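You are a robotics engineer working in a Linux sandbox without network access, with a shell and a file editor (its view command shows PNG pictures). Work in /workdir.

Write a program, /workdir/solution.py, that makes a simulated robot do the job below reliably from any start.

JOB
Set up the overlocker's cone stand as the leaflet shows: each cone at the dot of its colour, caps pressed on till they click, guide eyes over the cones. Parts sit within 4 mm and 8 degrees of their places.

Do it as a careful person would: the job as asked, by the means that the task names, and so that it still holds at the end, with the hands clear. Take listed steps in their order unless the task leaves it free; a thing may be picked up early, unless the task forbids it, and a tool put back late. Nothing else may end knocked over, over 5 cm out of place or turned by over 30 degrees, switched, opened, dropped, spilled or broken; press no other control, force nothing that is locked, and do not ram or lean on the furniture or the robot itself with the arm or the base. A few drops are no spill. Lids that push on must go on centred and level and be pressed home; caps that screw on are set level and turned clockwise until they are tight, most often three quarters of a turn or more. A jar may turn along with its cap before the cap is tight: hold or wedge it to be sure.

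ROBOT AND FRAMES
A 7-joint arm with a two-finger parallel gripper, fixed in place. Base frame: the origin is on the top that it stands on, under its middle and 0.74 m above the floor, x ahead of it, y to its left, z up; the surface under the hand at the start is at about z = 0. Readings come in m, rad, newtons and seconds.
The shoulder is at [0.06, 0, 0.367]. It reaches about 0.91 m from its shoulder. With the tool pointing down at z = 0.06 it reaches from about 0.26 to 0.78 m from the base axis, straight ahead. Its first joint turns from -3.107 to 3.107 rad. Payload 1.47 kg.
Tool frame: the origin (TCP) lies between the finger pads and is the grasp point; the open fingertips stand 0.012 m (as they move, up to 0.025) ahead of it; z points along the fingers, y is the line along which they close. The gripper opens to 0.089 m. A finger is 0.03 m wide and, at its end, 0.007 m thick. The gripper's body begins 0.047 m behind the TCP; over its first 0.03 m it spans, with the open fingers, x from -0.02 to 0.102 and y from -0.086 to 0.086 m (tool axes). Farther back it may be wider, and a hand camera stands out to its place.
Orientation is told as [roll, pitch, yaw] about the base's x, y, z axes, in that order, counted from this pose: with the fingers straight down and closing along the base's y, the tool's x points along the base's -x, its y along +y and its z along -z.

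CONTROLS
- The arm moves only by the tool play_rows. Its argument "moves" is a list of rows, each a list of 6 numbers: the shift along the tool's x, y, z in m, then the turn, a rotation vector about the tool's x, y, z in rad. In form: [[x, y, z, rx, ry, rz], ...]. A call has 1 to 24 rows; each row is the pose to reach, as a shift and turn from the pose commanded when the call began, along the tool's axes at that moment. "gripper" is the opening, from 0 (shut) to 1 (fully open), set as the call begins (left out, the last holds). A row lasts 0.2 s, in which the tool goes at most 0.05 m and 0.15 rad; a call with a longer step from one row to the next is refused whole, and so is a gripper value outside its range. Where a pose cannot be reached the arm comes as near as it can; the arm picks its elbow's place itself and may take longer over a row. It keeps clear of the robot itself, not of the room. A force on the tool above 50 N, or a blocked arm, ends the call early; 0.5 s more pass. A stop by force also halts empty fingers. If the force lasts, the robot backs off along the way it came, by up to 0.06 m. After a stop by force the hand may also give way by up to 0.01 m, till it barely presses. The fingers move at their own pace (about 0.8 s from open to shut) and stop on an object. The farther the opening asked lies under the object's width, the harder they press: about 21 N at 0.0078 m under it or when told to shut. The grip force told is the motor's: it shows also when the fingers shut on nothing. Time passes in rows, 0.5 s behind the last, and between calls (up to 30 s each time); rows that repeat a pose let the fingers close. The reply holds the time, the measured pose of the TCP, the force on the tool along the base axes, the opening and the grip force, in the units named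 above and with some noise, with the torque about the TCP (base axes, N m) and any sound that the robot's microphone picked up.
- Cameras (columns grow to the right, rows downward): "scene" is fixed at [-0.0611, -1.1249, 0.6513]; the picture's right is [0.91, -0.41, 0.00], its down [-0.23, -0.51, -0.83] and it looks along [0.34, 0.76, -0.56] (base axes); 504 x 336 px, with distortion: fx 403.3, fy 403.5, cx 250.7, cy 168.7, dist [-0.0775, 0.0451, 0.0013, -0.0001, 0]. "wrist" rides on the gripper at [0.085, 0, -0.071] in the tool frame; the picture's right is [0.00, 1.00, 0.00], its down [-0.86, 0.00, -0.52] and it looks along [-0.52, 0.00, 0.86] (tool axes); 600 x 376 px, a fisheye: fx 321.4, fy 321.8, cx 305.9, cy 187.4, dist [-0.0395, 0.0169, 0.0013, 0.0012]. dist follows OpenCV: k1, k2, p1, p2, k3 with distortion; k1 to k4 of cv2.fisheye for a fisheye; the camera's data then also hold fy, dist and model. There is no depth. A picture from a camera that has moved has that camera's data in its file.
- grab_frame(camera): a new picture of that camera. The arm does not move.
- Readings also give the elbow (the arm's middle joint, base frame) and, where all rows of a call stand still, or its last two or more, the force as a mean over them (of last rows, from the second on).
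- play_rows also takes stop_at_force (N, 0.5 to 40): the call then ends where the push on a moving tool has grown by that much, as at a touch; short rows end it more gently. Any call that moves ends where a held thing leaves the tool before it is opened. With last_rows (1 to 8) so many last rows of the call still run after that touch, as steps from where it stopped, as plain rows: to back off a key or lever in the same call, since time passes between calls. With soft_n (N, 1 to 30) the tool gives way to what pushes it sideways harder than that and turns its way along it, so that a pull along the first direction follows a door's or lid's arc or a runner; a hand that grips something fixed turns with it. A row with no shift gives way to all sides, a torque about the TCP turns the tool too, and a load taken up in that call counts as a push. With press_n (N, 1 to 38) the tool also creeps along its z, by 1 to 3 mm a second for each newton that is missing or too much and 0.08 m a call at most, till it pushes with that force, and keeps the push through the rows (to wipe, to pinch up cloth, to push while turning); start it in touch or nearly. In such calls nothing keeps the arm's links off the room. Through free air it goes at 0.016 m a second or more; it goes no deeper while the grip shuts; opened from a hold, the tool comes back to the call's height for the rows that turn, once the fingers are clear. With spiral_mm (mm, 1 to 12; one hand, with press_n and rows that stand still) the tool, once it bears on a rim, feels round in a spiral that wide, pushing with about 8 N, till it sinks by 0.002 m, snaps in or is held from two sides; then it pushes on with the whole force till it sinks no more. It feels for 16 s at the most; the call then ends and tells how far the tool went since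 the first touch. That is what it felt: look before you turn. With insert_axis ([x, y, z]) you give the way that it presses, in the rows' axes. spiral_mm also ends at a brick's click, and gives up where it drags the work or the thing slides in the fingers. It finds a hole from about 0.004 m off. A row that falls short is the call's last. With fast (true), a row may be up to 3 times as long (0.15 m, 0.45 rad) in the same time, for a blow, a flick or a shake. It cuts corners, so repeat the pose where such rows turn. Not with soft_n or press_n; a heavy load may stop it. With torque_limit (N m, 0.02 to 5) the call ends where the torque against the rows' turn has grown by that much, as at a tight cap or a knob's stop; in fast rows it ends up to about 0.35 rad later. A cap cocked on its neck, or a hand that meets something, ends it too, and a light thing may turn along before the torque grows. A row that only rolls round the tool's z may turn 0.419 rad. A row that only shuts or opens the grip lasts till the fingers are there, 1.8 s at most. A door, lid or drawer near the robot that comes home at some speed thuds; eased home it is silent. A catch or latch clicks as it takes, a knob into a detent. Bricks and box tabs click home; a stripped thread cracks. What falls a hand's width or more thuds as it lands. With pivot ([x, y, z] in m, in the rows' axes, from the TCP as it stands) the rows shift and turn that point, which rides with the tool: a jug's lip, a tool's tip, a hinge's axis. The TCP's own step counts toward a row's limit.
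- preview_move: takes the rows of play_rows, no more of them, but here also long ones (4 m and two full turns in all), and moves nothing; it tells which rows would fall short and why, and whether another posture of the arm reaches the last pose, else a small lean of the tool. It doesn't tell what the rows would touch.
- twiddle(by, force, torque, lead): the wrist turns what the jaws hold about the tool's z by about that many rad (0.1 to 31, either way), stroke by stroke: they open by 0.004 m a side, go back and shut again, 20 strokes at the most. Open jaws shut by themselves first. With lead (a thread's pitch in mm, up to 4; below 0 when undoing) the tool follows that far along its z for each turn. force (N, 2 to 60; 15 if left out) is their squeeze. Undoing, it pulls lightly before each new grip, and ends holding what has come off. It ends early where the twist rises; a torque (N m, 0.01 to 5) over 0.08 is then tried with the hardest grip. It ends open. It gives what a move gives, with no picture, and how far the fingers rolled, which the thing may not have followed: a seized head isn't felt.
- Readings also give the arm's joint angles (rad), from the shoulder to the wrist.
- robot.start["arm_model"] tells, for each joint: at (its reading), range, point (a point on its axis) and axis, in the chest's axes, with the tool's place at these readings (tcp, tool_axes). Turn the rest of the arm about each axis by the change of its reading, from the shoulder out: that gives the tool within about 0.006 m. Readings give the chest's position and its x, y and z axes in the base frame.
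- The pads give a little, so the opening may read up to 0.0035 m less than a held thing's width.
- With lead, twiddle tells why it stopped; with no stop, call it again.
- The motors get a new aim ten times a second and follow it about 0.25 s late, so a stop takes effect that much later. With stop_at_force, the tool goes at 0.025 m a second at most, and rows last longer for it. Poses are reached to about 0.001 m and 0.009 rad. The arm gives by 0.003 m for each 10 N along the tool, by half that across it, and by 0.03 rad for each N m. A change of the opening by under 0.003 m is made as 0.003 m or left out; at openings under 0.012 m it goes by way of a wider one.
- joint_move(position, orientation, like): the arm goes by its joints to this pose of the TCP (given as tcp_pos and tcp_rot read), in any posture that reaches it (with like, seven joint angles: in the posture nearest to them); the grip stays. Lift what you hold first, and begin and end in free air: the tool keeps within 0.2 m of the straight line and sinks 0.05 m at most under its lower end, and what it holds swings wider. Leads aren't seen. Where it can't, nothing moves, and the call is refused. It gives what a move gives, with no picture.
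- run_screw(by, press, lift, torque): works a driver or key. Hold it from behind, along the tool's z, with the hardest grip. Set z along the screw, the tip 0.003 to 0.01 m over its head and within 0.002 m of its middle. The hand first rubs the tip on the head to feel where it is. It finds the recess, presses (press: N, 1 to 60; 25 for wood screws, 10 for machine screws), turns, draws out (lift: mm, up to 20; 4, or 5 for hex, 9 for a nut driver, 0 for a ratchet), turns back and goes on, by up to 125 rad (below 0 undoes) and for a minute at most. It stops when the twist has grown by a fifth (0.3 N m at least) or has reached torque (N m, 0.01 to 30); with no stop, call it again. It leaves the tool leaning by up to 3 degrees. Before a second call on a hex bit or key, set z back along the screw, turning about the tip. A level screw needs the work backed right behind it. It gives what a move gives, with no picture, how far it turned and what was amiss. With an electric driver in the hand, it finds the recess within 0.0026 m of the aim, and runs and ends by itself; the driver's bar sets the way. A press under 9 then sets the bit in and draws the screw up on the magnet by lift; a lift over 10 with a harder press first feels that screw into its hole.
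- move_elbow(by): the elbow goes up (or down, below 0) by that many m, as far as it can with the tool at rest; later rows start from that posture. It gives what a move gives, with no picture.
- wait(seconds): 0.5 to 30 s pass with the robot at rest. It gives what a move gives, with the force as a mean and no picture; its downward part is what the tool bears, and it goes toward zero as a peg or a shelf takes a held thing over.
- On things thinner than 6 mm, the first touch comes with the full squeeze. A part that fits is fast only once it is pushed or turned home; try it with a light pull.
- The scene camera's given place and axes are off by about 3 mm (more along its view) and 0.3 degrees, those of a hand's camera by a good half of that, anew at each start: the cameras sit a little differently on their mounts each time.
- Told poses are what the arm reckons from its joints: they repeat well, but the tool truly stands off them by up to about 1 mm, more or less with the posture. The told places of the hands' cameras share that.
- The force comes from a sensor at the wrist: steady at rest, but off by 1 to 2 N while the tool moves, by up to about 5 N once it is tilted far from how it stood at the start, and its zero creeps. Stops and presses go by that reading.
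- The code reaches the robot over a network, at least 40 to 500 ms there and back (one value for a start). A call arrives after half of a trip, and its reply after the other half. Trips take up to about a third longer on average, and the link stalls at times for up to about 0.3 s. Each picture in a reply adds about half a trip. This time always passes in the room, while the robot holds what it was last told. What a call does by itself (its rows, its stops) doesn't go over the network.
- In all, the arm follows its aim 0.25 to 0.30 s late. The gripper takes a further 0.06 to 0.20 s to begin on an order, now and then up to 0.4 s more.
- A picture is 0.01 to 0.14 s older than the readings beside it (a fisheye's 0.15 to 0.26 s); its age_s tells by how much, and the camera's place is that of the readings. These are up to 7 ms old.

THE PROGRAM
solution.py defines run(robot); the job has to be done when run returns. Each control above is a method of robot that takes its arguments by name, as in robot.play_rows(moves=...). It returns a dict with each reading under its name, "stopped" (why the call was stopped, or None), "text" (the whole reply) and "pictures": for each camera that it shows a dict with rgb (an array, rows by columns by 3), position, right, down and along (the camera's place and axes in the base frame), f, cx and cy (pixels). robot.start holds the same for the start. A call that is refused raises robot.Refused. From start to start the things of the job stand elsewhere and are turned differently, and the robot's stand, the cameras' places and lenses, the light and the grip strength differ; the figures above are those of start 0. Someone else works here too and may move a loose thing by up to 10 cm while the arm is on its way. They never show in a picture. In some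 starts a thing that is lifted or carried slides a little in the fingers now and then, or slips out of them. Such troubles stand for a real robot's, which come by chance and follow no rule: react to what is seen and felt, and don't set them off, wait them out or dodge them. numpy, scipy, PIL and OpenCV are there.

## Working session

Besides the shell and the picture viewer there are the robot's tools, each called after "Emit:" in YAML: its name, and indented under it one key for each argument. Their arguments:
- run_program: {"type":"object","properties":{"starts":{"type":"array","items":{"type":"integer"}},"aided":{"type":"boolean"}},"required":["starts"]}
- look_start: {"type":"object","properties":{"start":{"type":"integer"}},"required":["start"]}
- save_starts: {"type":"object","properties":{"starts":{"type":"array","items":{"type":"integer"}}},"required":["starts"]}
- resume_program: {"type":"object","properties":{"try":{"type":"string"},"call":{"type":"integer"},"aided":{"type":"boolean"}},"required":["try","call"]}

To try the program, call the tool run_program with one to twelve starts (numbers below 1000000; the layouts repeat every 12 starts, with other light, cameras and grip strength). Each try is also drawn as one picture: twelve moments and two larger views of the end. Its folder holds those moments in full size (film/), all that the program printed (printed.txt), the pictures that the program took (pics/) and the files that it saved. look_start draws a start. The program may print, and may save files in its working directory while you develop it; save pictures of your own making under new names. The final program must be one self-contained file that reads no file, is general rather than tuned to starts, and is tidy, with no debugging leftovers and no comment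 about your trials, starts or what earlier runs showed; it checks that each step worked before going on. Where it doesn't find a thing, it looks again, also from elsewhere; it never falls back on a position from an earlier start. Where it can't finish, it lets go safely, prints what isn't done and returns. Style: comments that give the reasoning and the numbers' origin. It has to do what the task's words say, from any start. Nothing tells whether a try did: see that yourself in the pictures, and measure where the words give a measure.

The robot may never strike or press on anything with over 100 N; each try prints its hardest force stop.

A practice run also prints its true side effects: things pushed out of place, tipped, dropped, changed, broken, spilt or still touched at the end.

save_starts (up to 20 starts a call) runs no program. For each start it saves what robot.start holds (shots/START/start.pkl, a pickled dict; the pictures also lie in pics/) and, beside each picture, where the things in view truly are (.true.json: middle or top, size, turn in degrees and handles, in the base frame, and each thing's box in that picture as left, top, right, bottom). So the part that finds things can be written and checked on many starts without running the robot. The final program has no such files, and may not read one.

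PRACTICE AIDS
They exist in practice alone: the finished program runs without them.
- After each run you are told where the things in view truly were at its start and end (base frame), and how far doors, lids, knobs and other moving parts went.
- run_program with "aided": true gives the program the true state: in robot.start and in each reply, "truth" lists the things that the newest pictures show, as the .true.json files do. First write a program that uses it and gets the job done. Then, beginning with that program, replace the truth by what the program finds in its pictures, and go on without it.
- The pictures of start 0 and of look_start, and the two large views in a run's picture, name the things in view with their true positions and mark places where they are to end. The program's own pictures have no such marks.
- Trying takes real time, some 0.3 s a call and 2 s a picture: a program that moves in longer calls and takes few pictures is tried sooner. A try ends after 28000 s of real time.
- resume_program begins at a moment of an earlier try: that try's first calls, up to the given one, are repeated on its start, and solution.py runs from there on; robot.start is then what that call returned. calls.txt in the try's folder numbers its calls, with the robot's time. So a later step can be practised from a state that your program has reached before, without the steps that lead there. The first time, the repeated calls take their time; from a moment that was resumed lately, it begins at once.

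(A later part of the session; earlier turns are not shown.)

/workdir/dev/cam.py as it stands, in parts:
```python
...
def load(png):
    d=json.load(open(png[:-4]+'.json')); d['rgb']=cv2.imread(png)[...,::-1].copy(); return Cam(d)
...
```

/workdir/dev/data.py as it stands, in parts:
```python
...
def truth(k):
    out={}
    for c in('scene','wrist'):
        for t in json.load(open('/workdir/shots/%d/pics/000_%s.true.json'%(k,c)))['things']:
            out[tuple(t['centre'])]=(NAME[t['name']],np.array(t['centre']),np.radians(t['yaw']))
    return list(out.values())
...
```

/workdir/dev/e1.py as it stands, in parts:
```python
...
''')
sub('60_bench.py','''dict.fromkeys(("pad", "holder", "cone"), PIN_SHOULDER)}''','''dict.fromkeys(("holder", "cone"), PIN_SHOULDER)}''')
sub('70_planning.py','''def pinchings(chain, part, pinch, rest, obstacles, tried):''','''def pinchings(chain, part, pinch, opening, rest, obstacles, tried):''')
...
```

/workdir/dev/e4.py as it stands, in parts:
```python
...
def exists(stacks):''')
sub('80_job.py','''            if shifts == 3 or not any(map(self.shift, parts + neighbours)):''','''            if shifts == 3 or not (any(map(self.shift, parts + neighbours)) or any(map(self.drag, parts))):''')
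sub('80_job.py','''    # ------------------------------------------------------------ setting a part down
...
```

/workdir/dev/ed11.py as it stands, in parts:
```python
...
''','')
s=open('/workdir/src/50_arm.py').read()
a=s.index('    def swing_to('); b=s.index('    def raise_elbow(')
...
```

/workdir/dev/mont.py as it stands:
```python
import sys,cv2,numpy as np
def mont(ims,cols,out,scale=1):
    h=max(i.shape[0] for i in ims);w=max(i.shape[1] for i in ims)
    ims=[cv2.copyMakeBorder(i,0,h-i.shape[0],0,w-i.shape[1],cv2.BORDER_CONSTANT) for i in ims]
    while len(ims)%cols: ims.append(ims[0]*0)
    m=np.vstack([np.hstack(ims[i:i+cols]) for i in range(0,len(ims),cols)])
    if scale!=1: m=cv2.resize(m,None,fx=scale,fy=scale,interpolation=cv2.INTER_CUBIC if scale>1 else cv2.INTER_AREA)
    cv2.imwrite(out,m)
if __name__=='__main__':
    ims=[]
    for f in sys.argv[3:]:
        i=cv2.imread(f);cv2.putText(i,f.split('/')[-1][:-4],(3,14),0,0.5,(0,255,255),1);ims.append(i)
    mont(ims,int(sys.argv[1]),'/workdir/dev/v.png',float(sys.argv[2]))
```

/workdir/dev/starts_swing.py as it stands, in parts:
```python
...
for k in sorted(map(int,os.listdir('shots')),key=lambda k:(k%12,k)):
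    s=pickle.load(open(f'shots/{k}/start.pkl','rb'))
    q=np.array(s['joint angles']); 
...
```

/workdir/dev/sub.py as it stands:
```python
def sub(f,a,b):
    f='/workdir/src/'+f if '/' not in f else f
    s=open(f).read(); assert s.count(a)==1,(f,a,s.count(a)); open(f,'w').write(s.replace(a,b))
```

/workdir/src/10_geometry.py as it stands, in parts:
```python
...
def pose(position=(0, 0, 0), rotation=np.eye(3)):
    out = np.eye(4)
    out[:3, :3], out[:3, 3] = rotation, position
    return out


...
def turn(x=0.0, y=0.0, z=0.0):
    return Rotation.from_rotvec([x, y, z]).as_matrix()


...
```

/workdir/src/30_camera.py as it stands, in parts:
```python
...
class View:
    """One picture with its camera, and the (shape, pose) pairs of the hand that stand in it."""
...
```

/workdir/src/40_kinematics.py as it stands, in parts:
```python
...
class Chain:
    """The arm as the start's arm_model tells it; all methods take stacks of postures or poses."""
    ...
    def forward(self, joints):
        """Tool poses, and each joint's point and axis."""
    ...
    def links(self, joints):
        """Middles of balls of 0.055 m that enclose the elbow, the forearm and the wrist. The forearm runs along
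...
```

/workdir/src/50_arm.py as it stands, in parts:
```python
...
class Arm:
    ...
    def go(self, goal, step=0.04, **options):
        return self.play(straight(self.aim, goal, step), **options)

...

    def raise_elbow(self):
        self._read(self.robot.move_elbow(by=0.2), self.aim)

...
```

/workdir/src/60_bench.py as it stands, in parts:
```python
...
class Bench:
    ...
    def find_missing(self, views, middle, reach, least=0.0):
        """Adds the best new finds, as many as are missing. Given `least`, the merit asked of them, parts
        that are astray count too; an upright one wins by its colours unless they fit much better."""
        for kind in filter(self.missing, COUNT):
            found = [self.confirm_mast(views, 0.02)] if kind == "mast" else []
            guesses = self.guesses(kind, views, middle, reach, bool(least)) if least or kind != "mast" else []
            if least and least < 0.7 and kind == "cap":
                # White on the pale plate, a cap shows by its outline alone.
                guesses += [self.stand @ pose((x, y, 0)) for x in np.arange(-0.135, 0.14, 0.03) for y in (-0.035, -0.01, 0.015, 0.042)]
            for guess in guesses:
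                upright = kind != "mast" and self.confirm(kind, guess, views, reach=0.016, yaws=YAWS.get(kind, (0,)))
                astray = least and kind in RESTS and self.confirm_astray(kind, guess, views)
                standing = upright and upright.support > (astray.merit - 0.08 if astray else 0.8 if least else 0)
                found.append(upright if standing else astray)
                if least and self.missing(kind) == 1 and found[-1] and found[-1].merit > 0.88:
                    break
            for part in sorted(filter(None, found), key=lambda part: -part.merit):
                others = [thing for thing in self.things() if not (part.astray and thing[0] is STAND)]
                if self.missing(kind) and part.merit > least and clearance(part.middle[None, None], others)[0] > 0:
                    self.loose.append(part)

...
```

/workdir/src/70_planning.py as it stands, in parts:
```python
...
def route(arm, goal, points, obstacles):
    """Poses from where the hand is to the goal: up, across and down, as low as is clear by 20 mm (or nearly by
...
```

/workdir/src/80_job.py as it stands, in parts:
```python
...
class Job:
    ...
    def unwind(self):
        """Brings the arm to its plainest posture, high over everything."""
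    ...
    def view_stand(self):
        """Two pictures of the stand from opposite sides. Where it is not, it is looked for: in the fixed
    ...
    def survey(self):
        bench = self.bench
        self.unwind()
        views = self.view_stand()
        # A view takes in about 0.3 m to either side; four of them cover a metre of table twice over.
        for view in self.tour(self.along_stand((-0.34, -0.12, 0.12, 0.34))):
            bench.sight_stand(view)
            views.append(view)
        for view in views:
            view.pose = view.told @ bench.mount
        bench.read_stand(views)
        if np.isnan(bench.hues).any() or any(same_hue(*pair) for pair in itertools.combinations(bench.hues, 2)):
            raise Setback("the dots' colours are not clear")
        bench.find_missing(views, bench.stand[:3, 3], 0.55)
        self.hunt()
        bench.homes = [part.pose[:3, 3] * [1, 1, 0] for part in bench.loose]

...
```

```bash
cd /workdir/dev && python3 - <<'EOF'
from sub import sub
sub('50_arm.py','''    def raise_elbow(self):''','''    def roll_back(self):
        """Rolls the hand about its own axis till the last joint is in the middle of its range."""
        self.go(self.aim @ pose(rotation=turn(z=-self.joints[6])))

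    def raise_elbow(self):''')
sub('80_job.py','''        bench = self.bench
        self.unwind()
        views = self.view_stand()
        # A view''','''        bench = self.bench
        # The hand starts over everything, but its last joint may be too near its stop for any route.
        self.arm.roll_back()
        self.unwind()
        views = self.view_stand()
        # A view''')
sub('60_bench.py','''                guesses += [self.stand @ pose((x, y, 0)) for x in np.arange(-0.135, 0.14, 0.03) for y in (-0.035, -0.01, 0.015, 0.042)]''','''                guesses += [self.stand @ pose((x, y, 0))
                            for x in np.arange(-0.135, 0.14, 0.03) for y in (-0.035, -0.01, 0.015, 0.042)]''')
EOF
cd .. && dev/build.sh; cat src/20_shapes.py; grep -n 'leant' runs/020_start24/log.txt | cut -c1-400; grep -n -B2 'thud' runs/024_start39/log.txt runs/024_start47/log.txt | cut -c1-330
```

```text
  1956  13948 108607 solution.py
# ---------------------------------------------------------------- the kit
# Sizes come from fitting these shapes to close pictures of the parts (good to about 0.3 mm). Each part has
# its origin in the middle of its foot. The stand's origin is on the table under the middle of the pin row,
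# with x along the row and y towards the mast's socket.

PIN_X = (-0.108, -0.036, 0.036, 0.108)
PLATE_TOP, PIN_SHOULDER, PIN_TOP = 0.0142, 0.0991, 0.1151
DOT_Y, DOT_RADIUS = -0.0365, 0.0072
SOCKET_Y, SOCKET_TOP = 0.042, 0.046
CAP_HEIGHT, MAST_LENGTH, MAST_REST, BLOCK_TOP = 0.02, 0.2, 0.006, 0.03

STAND = Shape(
    [Box((-0.1497, -0.048, 0.003), (0.1497, 0.0573, 0.0129), foot=False),
     Box((-0.012, SOCKET_Y - 0.012, PLATE_TOP), (0.012, SOCKET_Y + 0.012, SOCKET_TOP))]
    + [solid for x in PIN_X for solid in (
        Round(PLATE_TOP, PIN_SHOULDER, 0.0037, at=(x, 0)),
        Round(PIN_SHOULDER, PIN_TOP - 0.001, 0.00257, at=(x, 0), rims=(False, False)),
        Round(PIN_TOP - 0.001, PIN_TOP, 0.00257, 0.0016, at=(x, 0), rims=(False, True)))],
    [((0, SOCKET_Y, SOCKET_TOP), 0.0051, False)] + [((x, DOT_Y, PLATE_TOP), DOT_RADIUS, True) for x in PIN_X])

SHAPES = {
    "pad": Shape([Round(0, 0.0072, 0.0248)], [((0, 0, 0.0078), 0.0041, True)]),
    "holder": Shape([Round(0, 0.0238, 0.0162, 0.0109), Round(0.0238, 0.0378, 0.0077)],
                    [((0, 0, 0.0378), 0.0041, True)]),
    "cone": Shape([Round(0, 0.0042, 0.0251, rims=(False, True)),
                   Round(0.0042, 0.0644, 0.0227, 0.0204, rims=(False, True), domed=True),
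                   Round(0.0644, 0.0683, 0.0194, 0.0084, rims=(False, False)), Round(0.0683, 0.0756, 0.0084)],
                  [((0, 0, 0.0756), 0.0045, True)]),
    "cap": Shape([Round(0, 0.0024, 0.015), Round(0.0024, 0.019, 0.008, rims=(False, False)),
                  Round(0.019, CAP_HEIGHT, 0.008, 0.0074, rims=(False, True))]),
    "mast": Shape([Box((-0.0048, -0.0048, 0), (0.0048, 0.0048, MAST_LENGTH))]),
    # The wire eyes reach 42 mm towards -y, like the pins from the socket; their rings are too thin to fit.
    "bar": Shape([Box((-0.1216, -0.0099, 0), (0.1216, 0.0099, 0.0177), foot=False)]
                 + [Box((x - 0.001, -0.035, 0.013), (x + 0.001, -0.0099, 0.0145), foot=False) for x in PIN_X],
                 [((0, 0, 0), 0.0051, False)], [Round(0.013, 0.015, 0.007, at=(x, -SOCKET_Y)) for x in PIN_X]),
    "block": Shape([Box((-0.03, -0.03, 0), (0.03, 0.03, BLOCK_TOP), foot=False)]),
}
# The leaflet is an A3 card that leans back by 30 degrees; its origin is the middle of its lower edge. Its
# place is found to about 8 mm, so the hand keeps clear of a slab that much larger.
LEAFLET_LEAN = 0.52
LEAFLET = Shape([Box((-0.21, 0, 0), (0.21, 0.001, 0.297))], unseen=[Box((-0.218, -0.006, 0), (0.218, 0.04, 0.305))])

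# ---------------------------------------------------------------- the robot's own shape

AXIS = np.array([0.06, 0.0, 0.0])
# The black board that the arm stands on, with its pedestal and the pole behind; and the arm's own column.
MOUNT = Shape([Box((-0.137, -0.130, 0.066), (0.135, 0.177, 0.108)), Round(0, 0.066, 0.118),
               Round(0.108, 1.2, 0.04, at=(-0.1, 0.14))])
COLUMN = Shape([Round(0.108, 0.122, 0.064, at=AXIS), Round(0.122, 0.42, 0.05, at=AXIS)])
FULL_OPENING = 0.0889
CAMERA_AT, CAMERA_LOOKS = np.array([0.085, 0, -0.071]), unit(np.array([-0.516, 0, 0.856]))


def fingertip(opening):
    """How far the fingertips stand ahead of the TCP: they swing on 55 mm links, upright at a 17.8 mm gap."""
    return np.sqrt(0.055 ** 2 - (opening / 2 - 0.0089) ** 2) - 0.03


def fingers(opening):
    """Both fingers with their links, in the tool frame."""
    half, tip = opening / 2, fingertip(opening)
    spans = ((0.016, half, half + 0.007, tip - 0.039, tip),
             (0.012, half, half + 0.011, tip - 0.039, tip - 0.014),
             (0.016, half + 0.003, half + 0.020, tip - 0.055, tip - 0.037),
             (0.016, min(0.014, half), half + 0.012, -0.08, tip - 0.05),
             (0.009, half + 0.003, half + 0.034, tip - 0.068, tip - 0.047),
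             (0.007, 0.03, half + 0.042, -0.098, tip - 0.062))
    return Shape([Box((-x, side * y0, z0), (x, side * y1, z1)) for x, y0, y1, z0, z1 in spans for side in (-1, 1)])


# Palm, housing, wrist, the box on the hand's back, and the camera with its strut (tool frame).
HAND = Shape([Box((-0.021, -0.04, -0.08), (0.021, 0.04, -0.047)), Box((-0.03, -0.048, -0.11), (0.03, 0.048, -0.075)),
              Box((-0.037, -0.048, -0.15), (0.037, 0.048, -0.1)), Round(-0.25, -0.15, 0.042),
              Box((-0.057, -0.02, -0.128), (-0.03, 0.02, -0.082)),
              Box((0.073, -0.013, -0.1), (0.106, 0.013, -0.064)),
              Box((0.03, -0.006, -0.14), (0.06, 0.006, -0.108)), Box((0.055, -0.006, -0.12), (0.085, 0.006, -0.088))])


920:  518 play_rows 7  884.0 [0.5083, 0.0049, 0.1518] [-0.016, -1.182, -2.606] F [-0.1, -0.1, -0.3] w 0.0316 0.1 q [ 0.06  1.22  0.31  0.91 -0.55  2.22 -0.21] stopped in row 7: the arm was blocked (hand on something outside); the commanded pose is now the measured one {'the wrist leant on something, up to 46 N': '', 'hardest press of base, trunk or arm so far': '46 N', 'stops so far': 1, 'stopped 
923:  520 play_rows 9 {'gripper': 0.38} 886.9 [0.4513, 0.0267, 0.1975] [-0.009, -0.979, -1.824] F [-0.5, 0.3, 0.1] w 0.0345 0.0 q [-0.05  0.52  0.57  2.   -0.85  1.64 -0.36]  {'the wrist leant on something, up to 15 N': '', 'hardest press of base, trunk or arm so far': '46 N', 'stops so far': 1}
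runs/024_start39/log.txt-161-  70 play_rows 3 {'stop_at_force': 3.0} 113.0 [0.2995, -0.3134, 0.1242] [0.002, 0.002, 2.094] F [0.2, -0.1, -0.3] w 0.0396 10.8 q [-0.78  0.17 -0.13  2.53  0.04  0.44  0.1 ]  
runs/024_start39/log.txt-162-foot [ 0.2929  0.179  -0.3003]
runs/024_start39/log.txt:163:  71 play_rows 2 {'gripper': 0.646} 114.5 [0.2995, -0.3134, 0.1242] [0.002, 0.002, 2.094] F [0.16, 0.0, -0.16] w 0.0575 0.1 q [-0.78  0.17 -0.13  2.53  0.04  0.44  0.1 ]  {'heard': 'thud'}
--
runs/024_start47/log.txt-209-  103 play_rows 3 {'stop_at_force': 3.0} 182.2 [0.2964, -0.4554, 0.1269] [0.0, -0.197, 2.082] F [1.0, 1.9, 1.6] w 0.0399 9.4 q [-0.74  0.6  -0.39  1.84  0.26  0.95 -0.2 ]  
runs/024_start47/log.txt-210-foot [-1.167   0.4437 -0.1946]
runs/024_start47/log.txt:211:  104 play_rows 2 {'gripper': 0.646} 183.8 [0.296, -0.4556, 0.1268] [0.0, -0.199, 2.082] F [0.3, 0.63, 0.54] w 0.0566 0.0 q [-0.74  0.6  -0.39  1.84  0.26  0.95 -0.2 ]  {'heard': 'thud'}
```

Emit:
run_program:
  starts: [45,54,62,53]
  aided: true

```text
start 45: the program ran to its end; ended at 744 s after 474 calls; force stops 0; side effects: none; picture: runs/026_start45/film.png
truly, at the start (base frame, m): felt pad middle [0.658, -0.138, 0.004], turned 173.0 degrees; cone holder middle [0.573, -0.004, 0.019], turned -174.0 degrees; thread cone middle [0.243, -0.386, 0.038], turned -174.0 degrees; felt pad middle [0.231, -0.186, 0.004], turned -152.0 degrees; cone holder middle [0.222, -0.088, 0.019], turned -172.0 degrees; thread cone middle [0.166, -0.276, 0.038], turned 178.0 degrees; felt pad middle [0.756, -0.162, 0.004], turned -165.0 degrees; cone holder middle [0.643, -0.066, 0.019], turned -149.0 degrees; thread cone middle [0.679, -0.274, 0.038], turned 176.0 degrees; felt pad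 middle [0.14, -0.185, 0.004], turned 161.0 degrees; cone holder middle [0.151, -0.072, 0.019], turned 172.0 degrees; thread cone middle [0.788, -0.259, 0.038], turned 176.0 degrees; thread guide bar middle [0.393, -0.041, 0.009], turned -168.0 degrees; cone cap middle [0.733, -0.061, 0.01], turned -141.0 degrees; cone cap middle [0.825, -0.03, 0.01], turned 166.0 degrees; cone cap middle [0.85, -0.195, 0.01], turned -154.0 degrees
truly, at the end (base frame, m): felt pad middle [0.558, -0.199, 0.018], turned -178.0 degrees; thread cone middle [0.558, -0.199, 0.06], turned 172.0 degrees; felt pad middle [0.486, -0.199, 0.018], turned -165.0 degrees; thread cone middle [0.486, -0.2, 0.06], turned -136.0 degrees; felt pad middle [0.342, -0.199, 0.018], turned -116.0 degrees; thread cone middle [0.414, -0.2, 0.06], turned 176.0 degrees; felt pad middle [0.414, -0.199, 0.018], turned 173.0 degrees; thread cone middle [0.341, -0.199, 0.06], turned -139.0 degrees; mast middle [0.45, -0.241, 0.114], turned -90.0 degrees; thread guide bar middle [0.45, -0.221, 0.209], turned 180.0 degrees; cone cap middle [0.558, -0.199, 0.109], turned -157.0 degrees; cone cap middle [0.342, -0.199, 0.109], turned -164.0 degrees; cone cap middle [0.414, -0.199, 0.109], turned -109.0 degrees; cone cap middle [0.486, -0.199, 0.109], turned 169.0 degrees; leaflet middle [0.51, -0.451, 0.133], turned -178.0 degrees; stand base middle [0.45, -0.204, 0.058], turned -180.0 degrees
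The cone stand is set up.

start 54: the program ran to its end; ended at 730 s after 455 calls; force stops 0; side effects: none; picture: runs/026_start54/film.png
truly, at the start (base frame, m): felt pad middle [0.364, -0.073, 0.004], turned -37.0 degrees; cone holder middle [0.253, -0.066, 0.019], turned -16.0 degrees; thread cone middle [0.734, -0.203, 0.038], turned -64.0 degrees; felt pad middle [0.647, -0.287, 0.004], turned -72.0 degrees; cone holder middle [0.565, -0.387, 0.019], turned -48.0 degrees; thread cone middle [0.824, -0.29, 0.038], turned -78.0 degrees; felt pad middle [0.386, 0.079, 0.004], turned -34.0 degrees; cone holder middle [0.28, 0.016, 0.019], turned -45.0 degrees; thread cone middle [0.486, 0.104, 0.038], turned -45.0 degrees; felt pad middle [0.734, -0.313, 0.004], turned -46.0 degrees; cone holder middle [0.679, -0.356, 0.019], turned -26.0 degrees; thread cone middle [0.435, 0.227, 0.038], turned -10.0 degrees; mast middle [0.716, -0.493, 0.106], turned -80.0 degrees; thread guide bar middle [0.462, -0.253, 0.009], turned -37.0 degrees; cone cap middle [0.16, -0.08, 0.01], turned -54.0 degrees; cone cap middle [0.205, 0.118, 0.01], turned -67.0 degrees
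truly, at the end (base frame, m): thread cone middle [0.453, -0.03, 0.06], turned -49.0 degrees; felt pad middle [0.556, -0.132, 0.018], turned -55.0 degrees; thread cone middle [0.504, -0.081, 0.06], turned -18.0 degrees; felt pad middle [0.504, -0.081, 0.018], turned -59.0 degrees; thread cone middle [0.555, -0.132, 0.06], turned -75.0 degrees; felt pad middle [0.606, -0.183, 0.018], turned -59.0 degrees; thread cone middle [0.606, -0.183, 0.06], turned -55.0 degrees; mast middle [0.559, -0.077, 0.114], turned -45.0 degrees; thread guide bar middle [0.545, -0.091, 0.209], turned -45.0 degrees; cone cap middle [0.504, -0.081, 0.109], turned -39.0 degrees; cone cap middle [0.555, -0.132, 0.109], turned -127.0 degrees; cone cap middle [0.606, -0.183, 0.109], turned -74.0 degrees; cone cap middle [0.453, -0.03, 0.109], turned -82.0 degrees; stand base middle [0.533, -0.103, 0.058], turned -45.0 degrees; leaflet middle [0.785, 0.03, 0.133], turned -54.0 degrees
holder on pin 2: the fingers did not shut on the part
The cone stand is set up.

start 62: the program ran to its end; ended at 961 s after 515 calls; force stops 0; side effects: none; picture: runs/026_start62/film.png
truly, at the start (base frame, m): felt pad middle [0.385, 0.02, 0.004], turned -45.0 degrees; cone holder middle [0.284, -0.051, 0.019], turned -25.0 degrees; thread cone middle [0.749, -0.214, 0.038], turned -37.0 degrees; felt pad middle [0.542, -0.269, 0.004], turned -82.0 degrees; cone holder middle [0.651, -0.323, 0.019], turned -51.0 degrees; thread cone middle [0.807, -0.293, 0.038], turned -22.0 degrees; felt pad middle [0.327, 0.117, 0.004], turned -70.0 degrees; cone holder middle [0.215, -0.027, 0.019], turned -63.0 degrees; thread cone middle [0.441, 0.082, 0.038], turned -51.0 degrees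; felt pad middle [0.704, -0.286, 0.004], turned -57.0 degrees; cone holder middle [0.629, -0.391, 0.019], turned -80.0 degrees; thread cone middle [0.417, 0.213, 0.038], turned -57.0 degrees; mast middle [0.692, -0.502, 0.106], turned -55.0 degrees; thread guide bar middle [0.381, -0.181, 0.009], turned -19.0 degrees; cone cap middle [0.188, 0.079, 0.01], turned -37.0 degrees; cone cap middle [0.21, 0.2, 0.01], turned -34.0 degrees
truly, at the end (base frame, m): thread cone middle [0.453, -0.031, 0.06], turned -22.0 degrees; thread cone middle [0.504, -0.082, 0.06], turned -72.0 degrees; felt pad middle [0.606, -0.183, 0.018], turned -91.0 degrees; thread cone middle [0.555, -0.133, 0.06], turned -81.0 degrees; thread cone middle [0.606, -0.184, 0.06], turned -118.0 degrees; mast middle [0.559, -0.077, 0.114], turned -45.0 degrees; thread guide bar middle [0.545, -0.091, 0.209], turned -45.0 degrees; cone cap middle [0.504, -0.081, 0.109], turned -81.0 degrees; cone cap middle [0.606, -0.183, 0.109], turned -80.0 degrees; cone cap middle [0.453, -0.03, 0.109], turned -57.0 degrees; cone cap middle [0.555, -0.132, 0.109], turned -2.0 degrees; stand base middle [0.533, -0.103, 0.058], turned -45.0 degrees; leaflet middle [0.683, 0.102, 0.133], turned -43.0 degrees
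cap on pin 3: the part slipped out
bar: the part slipped out
The cone stand is set up.

start 53: the program ran to its end; ended at 771 s after 463 calls; force stops 0; side effects: none; picture: runs/026_start53/film.png
truly, at the start (base frame, m): felt pad middle [0.59, 0.292, 0.004], turned -145.0 degrees; cone holder middle [0.515, 0.345, 0.019], turned -121.0 degrees; thread cone middle [0.341, -0.093, 0.038], turned -136.0 degrees; felt pad middle [0.25, 0.035, 0.004], turned -142.0 degrees; cone holder middle [0.224, 0.166, 0.019], turned -123.0 degrees; thread cone middle [0.295, -0.158, 0.038], turned -165.0 degrees; felt pad middle [0.638, 0.391, 0.004], turned -134.0 degrees; cone holder middle [0.492, 0.46, 0.019], turned -159.0 degrees; thread cone middle [0.695, 0.17, 0.038], turned -106.0 degrees; felt pad middle [0.232, -0.048, 0.004], turned -130.0 degrees; cone holder middle [0.157, -0.064, 0.019], turned -126.0 degrees; thread cone middle [0.749, 0.257, 0.038], turned -118.0 degrees; mast middle [0.224, -0.211, 0.106], turned -149.0 degrees; thread guide bar middle [0.374, 0.258, 0.009], turned -132.0 degrees; cone cap middle [0.583, 0.467, 0.01], turned -153.0 degrees; cone cap middle [0.74, 0.464, 0.01], turned -122.0 degrees
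truly, at the end (base frame, m): thread cone middle [0.535, 0.182, 0.06], turned -107.0 degrees; thread cone middle [0.485, 0.132, 0.06], turned -120.0 degrees; felt pad middle [0.383, 0.03, 0.018], turned -164.0 degrees; thread cone middle [0.434, 0.081, 0.06], turned -107.0 degrees; thread cone middle [0.383, 0.029, 0.06], turned -43.0 degrees; mast middle [0.488, 0.077, 0.114], turned -45.0 degrees; thread guide bar middle [0.474, 0.091, 0.209], turned -135.0 degrees; cone cap middle [0.434, 0.081, 0.109], turned 178.0 degrees; cone cap middle [0.383, 0.03, 0.109], turned -77.0 degrees; cone cap middle [0.484, 0.132, 0.109], turned -116.0 degrees; cone cap middle [0.535, 0.183, 0.109], turned -133.0 degrees; stand base middle [0.463, 0.103, 0.058], turned -135.0 degrees; leaflet middle [0.617, -0.133, 0.133], turned -142.0 degrees
holder on pin 4: the part did not come up with the hand
The cone stand is set up.
```

```bash
cd /workdir && grep -vE '^\s+[0-9]+ (grab|preview)|confirm|astray ' runs/020_start24/log.txt | awk '/ 505 /{f=1} f{print}' | head -30 | cut -c1-260; ls runs/020_start24/film | head -20; grep -E 'hues' runs/020_start24/log.txt; python3 - <<'EOF'
import json
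for l in open('/workdir/runs/020_start24/truth.jsonl'):
    d=json.loads(l)
    if 480<d['n']<530:
        for t in d['truth']:
            if t['name'] in('leaflet','stand base','thread guide bar','mast'): print(d['n'],t['name'],t.get('middle'),t.get('turn'))
EOF
```

```text
  505 play_rows 6  861.2 [0.1718, -0.3401, 0.0898] [0.002, 0.395, 1.229] F [-0.2, 0.2, -1.0] w 0.018 17.8 q [-1.54  0.22  0.23  2.64 -1.73  0.27  2.28]  
no route False [-0.0675  0.3976  0.1595  0.0692  1.1778 -0.0002]
  508 play_rows 9  866.2 [0.1869, -0.384, 0.36] [-0.005, 0.195, 1.225] F [0.0, -0.1, -0.7] w 0.018 17.8 q [-1.13 -0.35 -0.05  2.34 -0.17  1.01  0.82]  
  509 play_rows 5  867.8 [0.2008, -0.4277, 0.3594] [-0.002, 0.002, 1.227] F [-0.02, 0.03, -0.73] w 0.018 17.2 q [-1.12 -0.09 -0.13  2.04 -0.01  1.18  0.67]  
elbow room 0.045
swing [-1.12 -0.09 -0.13  2.04 -0.01  1.18  0.67] [-1.25 -0.08  0.    2.04 -0.    1.19  0.  ] 0.03
  510 joint_move 0  869.5 [0.2006, -0.4277, 0.3596] [-0.004, 0.002, 1.887] F [-0.4, 0.3, -1.0] w 0.018 17.8 q [-1.08 -0.09 -0.17  2.04 -0.01  1.18  0.01]  
no route False [-0.0675  0.3976  0.1595  0.0692  1.1778 -0.0002]
  513 play_rows 9  872.4 [0.3948, -0.2591, 0.3604] [-0.004, -0.591, 2.78] F [-0.4, -0.1, -1.0] w 0.018 17.7 q [-0.69  0.32  0.13  1.53 -0.15  1.87 -0.19]  
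  514 play_rows 9  874.9 [0.4559, -0.0259, 0.3602] [-0.006, -1.176, -2.609] F [-0.6, -0.2, -0.8] w 0.018 17.2 q [-0.09  0.68  0.4   1.28 -0.54  2.38 -0.28]  
  515 play_rows 9  877.3 [0.4561, -0.0261, 0.1596] [-0.007, -1.176, -2.609] F [-0.3, -0.25, -1.11] w 0.018 17.2 q [-0.09  0.96  0.36  1.39 -0.54  2.03 -0.12]  
elbow room 0.045
== set down bar [ 0.4565 -0.0263  0.1195] [-0.0661  0.3974  0.1195  0.5914  1.1778 -0.0002] 1.5707963267948968
  516 play_rows 14 {'stop_at_force': 3.0} 880.8 [0.4571, -0.0263, 0.1194] [-0.007, -1.176, -2.611] F [0.1, 0.0, -0.9] w 0.018 17.4 q [-0.08  1.05  0.34  1.35 -0.55  1.98 -0.11]  
  517 play_rows 2 {'gripper': 0.357} 882.0 [0.457, -0.0263, 0.1194] [-0.007, -1.176, -2.609] F [-0.12, -0.13, -0.22] w 0.0316 0.2 q [-0.08  1.05  0.34  1.35 -0.55  1.98 -0.11]  
  518 play_rows 7  884.0 [0.5083, 0.0049, 0.1518] [-0.016, -1.182, -2.606] F [-0.1, -0.1, -0.3] w 0.0316 0.1 q [ 0.06  1.22  0.31  0.91 -0.55  2.22 -0.21] stopped in row 7: the arm was blocked (hand on something outside); the commanded pose is now the measured
missing {}
  520 play_rows 9 {'gripper': 0.38} 886.9 [0.4513, 0.0267, 0.1975] [-0.009, -0.979, -1.824] F [-0.5, 0.3, 0.1] w 0.0345 0.0 q [-0.05  0.52  0.57  2.   -0.85  1.64 -0.36]  {'the wrist leant on something, up to 15 N': '', 'hardest press of base, trunk or arm so 
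  521 play_rows 10 {'gripper': 0.38} 889.5 [0.3936, 0.0419, 0.1975] [-0.002, -0.782, -1.045] F [-0.18, 0.11, -0.46] w 0.0345 0.0 q [-0.15 -0.17  0.68  2.73 -1.    0.84 -0.77]  {'hardest press of base, trunk or arm so far': '46 N', 'stops so far': 1}
swing [-0.15 -0.17  0.68  2.73 -1.    0.84 -0.77] [ 0.54 -0.13 -0.    2.72 -1.08  0.93 -0.71] 0.03
  522 joint_move 0  891.2 [0.3939, 0.0421, 0.1979] [0.005, -0.782, -1.051] F [-0.1, 0.0, -0.1] w 0.0345 0.0 q [ 0.5  -0.13  0.04  2.72 -1.08  0.92 -0.71]  {'hardest press of base, trunk or arm so far': '46 N', 'stops so far': 1}
  523 play_rows 1  892.1 [0.3937, 0.042, 0.1978] [0.005, -0.782, -1.049] F [-0.2, 0.08, -0.37] w 0.0345 0.1 q [ 0.49 -0.13  0.04  2.72 -1.08  0.92 -0.72]  {'hardest press of base, trunk or arm so far': '46 N', 'stops so far': 1}
elbow room 0.045
== fetch bar [ 0.4436 -0.0443  0.1216] [-0.0512  0.3694  0.1266  2.1425  0.7826 -0.0025] astray
  525 play_rows 2  893.3 [0.4101, 0.0109, 0.162] [0.004, -0.782, -1.028] F [-0.5, 0.4, -0.2] w 0.0345 0.1 q [ 0.41 -0.   -0.03  2.72 -1.3   0.8  -0.6 ]  {'hardest press of base, trunk or arm so far': '46 N', 'stops so far': 1}
  526 play_rows 13 {'stop_at_force': 4} 896.5 [0.4289, -0.0192, 0.1269] [0.005, -0.782, -1.028] F [0.0, 0.2, -0.2] w 0.0345 0.0 q [ 0.35  0.16 -0.1   2.66 -1.51  0.73 -0.48]  {'hardest press of base, trunk or arm so far': '46 N', 'stops so far': 1}
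  527 play_rows 2 {'gripper': 0.121} 897.9 [0.4289, -0.0194, 0.1268] [0.005, -0.782, -1.028] F [-0.23, 0.09, -0.36] w 0.02 19.5 q [ 0.35  0.16 -0.1   2.66 -1.51  0.73 -0.48]  {'hardest press of base, trunk or arm so far': '46 N', 'stops so far': 1}
  528 play_rows 5  899.6 [0.406, 0.0171, 0.1731] [0.004, -0.782, -1.028] F [-0.3, 0.1, -1.0] w 0.02 19.1 q [ 0.42 -0.05 -0.01  2.73 -1.25  0.83 -0.64]  {'hardest press of base, trunk or arm so far': '46 N', 'stops so far': 1}
  530 play_rows 9  902.5 [0.4253, 0.0074, 0.173] [0.0, -0.361, -2.004] F [-0.4, 0.3, -1.1] w 0.02 19.5 q [ 0.28  0.08 -0.11  2.43 -0.38  0.88 -0.69]  {'hardest press of base, trunk or arm so far': '46 N', 'stops so far': 1}
  531 play_rows 9  905.1 [0.4436, -0.0018, 0.1729] [0.0, 0.049, -2.979] F [0.1, -0.2, -1.4] w 0.02 19.2 q [ 0.18 -0.03 -0.18  2.59  0.    0.53 -0.18]  {'hardest press of base, trunk or arm so far': '46 N', 'stops so far': 1}
00_0s.png
01_32s.png
02_79s.png
03_104s.png
04_151s.png
05_216s.png
06_308s.png
07_427s.png
08_604s.png
09_709s.png
10_843s.png
11_979s.png
hues [ 116.0894 -139.0545    4.9103  -77.3745] leaflet 0.9596928982725528
485 mast None None
485 thread guide bar None None
490 mast None None
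490 thread guide bar None None
494 mast None None
494 thread guide bar None None
501 mast None None
501 thread guide bar None None
524 mast None None
524 thread guide bar None None
```

```bash
cd /workdir && for k in 54 53; do echo == $k; head -14 runs/026_start$k/log.txt | cut -c1-200; done; grep -B14 'setback' runs/026_start54/log.txt | cut -c1-230
```

```text
== 54
  1 play_rows 18  4.2 [0.4621, -0.03, 0.3306] [0.0, -0.003, 2.079] F [-0.2, -0.2, -0.1] w 0.0888 0.0 q [ 1.73  0.62 -2.01  2.23  0.59  1.27  0.5 ]  
  2 play_rows 3  5.4 [0.462, -0.0303, 0.3312] [0.0, -0.004, 2.308] F [-0.3, -0.2, -0.1] w 0.0888 0.0 q [ 1.76  0.58 -2.03  2.23  0.55  1.25  0.3 ]  
  3 preview_move  {'every row is in reach': ''}
  4 play_rows 6  7.4 [0.5089, -0.0341, 0.3603] [0.002, -0.004, 2.306] F [0.11, -0.37, -0.2] w 0.0888 0.0 q [ 1.57  0.44 -1.84  2.02  0.44  1.28  0.4 ]  
swing [ 1.57  0.44 -1.84  2.02  0.44  1.28  0.4 ] [-0.07 -0.08 -0.    2.04  0.    1.19  0.76] 0.03
  5 joint_move 0  10.3 [0.5087, -0.0333, 0.36] [0.002, 0.002, 2.308] F [-0.2, -0.1, 0.0] w 0.0888 0.0 q [-0.03 -0.09 -0.04  2.04 -0.01  1.19  0.77]  
  6 play_rows 1  11.1 [0.5088, -0.0334, 0.36] [0.002, 0.002, 2.308] F [-0.18, -0.06, -0.06] w 0.0888 0.1 q [-0.03 -0.09 -0.04  2.04 -0.01  1.19  0.77]  
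elbow room 0.045
swing [-0.03 -0.09 -0.04  2.04 -0.01  1.19  0.77] [-0.07 -0.08 -0.    2.04  0.    1.19  0.  ] 0.03
  7 joint_move 0  12.8 [0.5089, -0.0333, 0.3598] [0.002, 0.002, 3.072] F [-0.3, -0.1, 0.0] w 0.0888 0.0 q [ 0.   -0.09 -0.07  2.04 -0.01  1.18  0.  ]  
  8 grab_frame {'camera': 'scene'} 
  9 grab_frame {'camera': 'wrist'} 
find stand 0.8892508143322475 1.0
  10 preview_move  {'every row is in reach': ''}
== 53
  1 play_rows 18  4.2 [0.469, 0.0174, 0.347] [-0.002, 0.0, -2.098] F [0.2, 0.0, 0.1] w 0.0888 0.1 q [ 1.03 -0.35 -0.89  2.2  -0.29  1.19 -0.76]  
  2 play_rows 5  5.8 [0.4689, 0.0171, 0.347] [-0.003, -0.002, -2.564] F [0.3, -0.1, -0.1] w 0.0888 0.1 q [ 0.93 -0.32 -0.8   2.2  -0.24  1.18 -0.33]  
  3 preview_move  {'every row is in reach': ''}
  4 play_rows 6  7.7 [0.5098, 0.0188, 0.3602] [0.002, 0.004, -2.564] F [0.23, 0.09, 0.18] w 0.0888 0.1 q [ 1.   -0.15 -0.92  2.04 -0.13  1.19 -0.44]  
swing [ 1.   -0.15 -0.92  2.04 -0.13  1.19 -0.44] [ 0.04 -0.09 -0.    2.04 -0.    1.19 -0.54] 0.03
  5 joint_move 0  9.6 [0.5097, 0.0193, 0.3602] [0.002, -0.002, -2.562] F [0.1, 0.1, 0.2] w 0.0888 0.1 q [ 0.05 -0.09 -0.    2.04 -0.    1.19 -0.53]  
  6 play_rows 1  10.4 [0.5097, 0.0191, 0.3601] [0.002, -0.002, -2.564] F [0.0, -0.01, 0.23] w 0.0888 0.1 q [ 0.05 -0.09 -0.01  2.04 -0.    1.19 -0.53]  
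elbow room 0.045
swing [ 0.05 -0.09 -0.01  2.04 -0.    1.19 -0.53] [ 0.04 -0.09 -0.    2.04 -0.    1.19 -0.  ] 0.03
  7 joint_move 0  11.9 [0.5097, 0.019, 0.36] [0.002, -0.002, -3.098] F [-0.1, 0.1, 0.2] w 0.0888 0.1 q [ 0.03 -0.08  0.01  2.04 -0.    1.19  0.  ]  
  8 grab_frame {'camera': 'scene'} 
  9 grab_frame {'camera': 'wrist'} 
find stand 0.9476268412438625 1.0
  10 preview_move  {'every row is in reach': ''}
sight stand support 0.92 seen 0.29 [-1.1141 -0.1044 -0.5705 -0.0005  1.3013  0.6779]
seated ('holder', 0) support 0.66 seen 0.60 [-1.6074 -0.4294 -0.3782] 0.02112602011980342
  128 preview_move  {'every row is in reach': ''}
  129 play_rows 9 {'gripper': 0.331} 204.0 [0.3029, -0.0792, 0.1432] [0.002, -0.499, 2.88] F [-0.62, -0.61, -0.11] w 0.0295 0.1 q [-0.33  0.06  0.03  2.57 -0.02  1.01 -0.02]  
elbow room 0.045
== fetch holder [ 0.2523 -0.0656 -0.    ] [-0.3273  0.2075  0.0549  0.0655  0.5    -0.    ] 
  130 grab_frame {'camera': 'wrist'} 
   confirm holder [ 0.252  -0.0649] moved 0.8 1 support 0.86 like 0.69
   confirm cap [ 0.1585 -0.08  ] moved 1.4 1 support 0.79 like 0.34
  131 play_rows 2  205.3 [0.2795, -0.0715, 0.0991] [0.002, -0.499, 2.88] F [-0.6, 0.0, 0.0] w 0.0295 0.1 q [-0.33  0.15  0.03  2.66 -0.03  0.84 -0.01]  
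  132 play_rows 13 {'stop_at_force': 4} 208.5 [0.2556, -0.0656, 0.0548] [0.002, -0.499, 2.88] F [-0.5, -0.5, 0.2] w 0.0295 0.1 q [-0.33  0.27  0.02  2.72 -0.05  0.65 -0.  ]  
  133 play_rows 2 {'gripper': 0.072} 209.9 [0.2557, -0.0656, 0.0548] [0.002, -0.499, 2.88] F [-0.52, -0.45, 0.14] w 0.0056 0.0 q [-0.33  0.27  0.02  2.72 -0.05  0.65 -0.  ]  
  134 play_rows 2 {'gripper': 0.331} 211.4 [0.2557, -0.0656, 0.0548] [0.002, -0.499, 2.88] F [-0.51, -0.45, 0.13] w 0.0295 0.1 q [-0.33  0.27  0.02  2.72 -0.05  0.65 -0.  ]  
  135 play_rows 8  213.6 [0.3027, -0.0779, 0.1475] [0.002, -0.499, 2.88] F [-0.7, -0.5, 0.2] w 0.0295 0.1 q [-0.32  0.05  0.02  2.57 -0.02  1.03 -0.02]  
!! setback holder on pin 2 the fingers did not shut on the part
```

```bash
cd /workdir && cat > dev/lean24.py <<'EOF'
import sys; sys.path.insert(0,'/workdir/dev')
from lib import *
s=pickle.load(open('shots/0/start.pkl','rb'))
ch=Chain(s)
q=np.array([[0.06,1.22,0.31,0.91,-0.55,2.22,-0.21]])
t,p,a=ch.forward(q); print(t[0]); print(p[0]); print(ch.links(q)[0])
seen={}
for l in open('/workdir/runs/020_start24/truth.jsonl'):
    d=json.loads(l)
    for x in d['truth']:
        if x['name'] in('leaflet','stand base'): seen[x['name']]=x
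print(seen)
EOF
python3 dev/lean24.py; sed -n 920p runs/020_start24/log.txt | cut -c150-700; ls runs/020_start24/pics | wc -l
```

```text
[[ 0.3216  0.5036 -0.8018  0.5081]
 [ 0.1968 -0.8639 -0.4637  0.0072]
 [-0.9262 -0.0086 -0.3769  0.1527]
 [ 0.      0.      0.      1.    ]]
[[ 0.0601 -0.0002  0.367 ]
 [ 0.0601 -0.0002  0.367 ]
 [ 0.3348  0.0162  0.4677]
 [ 0.351   0.0333  0.4207]
 [ 0.6741  0.1206  0.3147]
 [ 0.6741  0.1206  0.3147]
 [ 0.6283  0.0767  0.2091]]
[[0.351  0.0333 0.4207]
 [0.3957 0.022  0.483 ]
 [0.4448 0.0394 0.4533]
 [0.4939 0.0568 0.4236]
 [0.5391 0.0624 0.4007]
 [0.601  0.0533 0.3765]
 [0.6503 0.0604 0.3511]
 [0.6954 0.0764 0.3239]
 [0.6741 0.1206 0.3147]
 [0.6924 0.1138 0.2393]]
{}
0.21] stopped in row 7: the arm was blocked (hand on something outside); the commanded pose is now the measured one {'the wrist leant on something, up to 46 N': '', 'hardest press of base, trunk or arm so far': '46 N', 'stops so far': 1, 'stopped in row 7': 'the arm was blocked (hand on something outside); the commanded pose is now the measured one'}
170
```

View /workdir/runs/020_start24/film/10_843s.png

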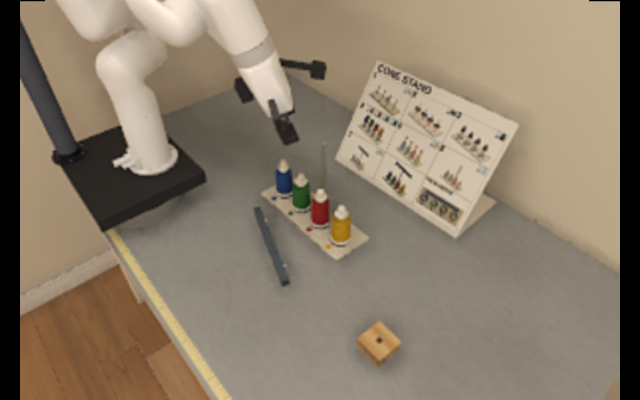

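```bash
cd /workdir && cat > dev/walls.py <<'EOF'
import sys; sys.path.insert(0,'/workdir/dev')
from lib import *
ims=[]
for k in range(12):
    s=pickle.load(open(f'shots/{k}/start.pkl','rb'))
    v=View(s['pictures']['scene'])
    tr=json.load(open(f'shots/{k}/pics/000_scene.true.json'))
    tr=tr if isinstance(tr,list) else tr.get('things',tr)
    d={t['name']:t for t in tr}
    if k==0: print(d.get('stand base'),d.get('leaflet'))
    ims.append(v.rgb.astype(np.uint8)[...,::-1].copy())
    cv2.putText(ims[-1],str(k),(5,25),0,0.8,(0,0,255),2)
cv2.imwrite('dev/walls.png',np.vstack([np.hstack(ims[i*3:i*3+3]) for i in range(4)]))
EOF
python3 dev/walls.py; sed -n 1,60p src/30_camera.py
```

```text
None None
# ---------------------------------------------------------------- pictures

class View:
    """One picture with its camera, and the (shape, pose) pairs of the hand that stand in it."""

    def __init__(self, picture, hand=()):
        left, _, right = np.linalg.svd(np.array([picture["right"], picture["down"], picture["along"]], float).T)
        self.told = pose(picture["position"], left @ right)
        self.pose = self.told
        self.focal = np.array([picture["f"], picture.get("fy", picture["f"])], float)
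        self.middle = np.array([picture["cx"], picture["cy"]], float)
        self.dist = np.array(picture.get("dist", np.zeros(5)), float)
        self.fisheye = picture.get("model") == "fisheye"
        self.rgb = np.asarray(picture["rgb"], np.float32)
        self.smooth = cv2.GaussianBlur(self.rgb, (0, 0), 0.6)
        # Brightness, red against green and blue against green, as logarithms: the difference between two
        # neighbouring places then depends neither on the light nor on the camera's colour cast.
        self.tones = np.log(self.smooth + 6) @ np.float32([[1 / 3, 1, 0], [1 / 3, -1, -1], [1 / 3, 0, 1]])
        self.size = np.array(self.rgb.shape[1::-1])
        self.hand = list(hand)
        # Grain: the median size of what a light blur takes away; edges are too few to count in it.
        self.grain = float(np.median(np.abs(self.rgb - cv2.GaussianBlur(self.rgb, (0, 0), 1.2))))

    @property
    def eye(self):
        return self.pose[:3, 3]

    def _bend(self, angle):
        k = self.dist
        return 1 + k[0] * angle ** 2 + k[1] * angle ** 4 + k[2] * angle ** 6 + k[3] * angle ** 8

    def project(self, points):
        x, y, z = np.moveaxis((np.asarray(points, float) - self.eye) @ self.pose[:3, :3], -1, 0)
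        if self.fisheye:
            radius = np.hypot(x, y) + 1e-12
            angle = np.minimum(np.arctan2(radius, z), 1.5)
            flat = np.stack([x, y], -1) * (angle * self._bend(angle) / radius)[..., None]
        else:
            x, y = np.clip([x, y] / np.maximum(z, 1e-6), -2, 2)
            k1, k2, p1, p2, k3 = self.dist
            r2 = x * x + y * y
            gain = 1 + k1 * r2 + k2 * r2 ** 2 + k3 * r2 ** 3
            flat = np.stack([x * gain + 2 * p1 * x * y + p2 * (r2 + 2 * x * x),
                             y * gain + p1 * (r2 + 2 * y * y) + 2 * p2 * x * y], -1)
        return flat * self.focal + self.middle

    def rays(self, pixels):
        flat = (np.asarray(pixels, float) - self.middle) / self.focal
        if self.fisheye:
            bent = np.linalg.norm(flat, axis=-1, keepdims=True) + 1e-12
            angle = bent
            for _ in range(8):
                angle = bent / self._bend(angle)
            local = np.concatenate([flat / bent * np.sin(angle), np.cos(angle)], -1)
        else:
            straight = cv2.undistortPoints(flat.reshape(-1, 1, 2), np.eye(3), self.dist).reshape(flat.shape)
            local = unit(np.concatenate([straight, np.ones_like(flat[..., :1])], -1))
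        return local @ self.pose[:3, :3].T

    def on_level(self, pixels, z):
```

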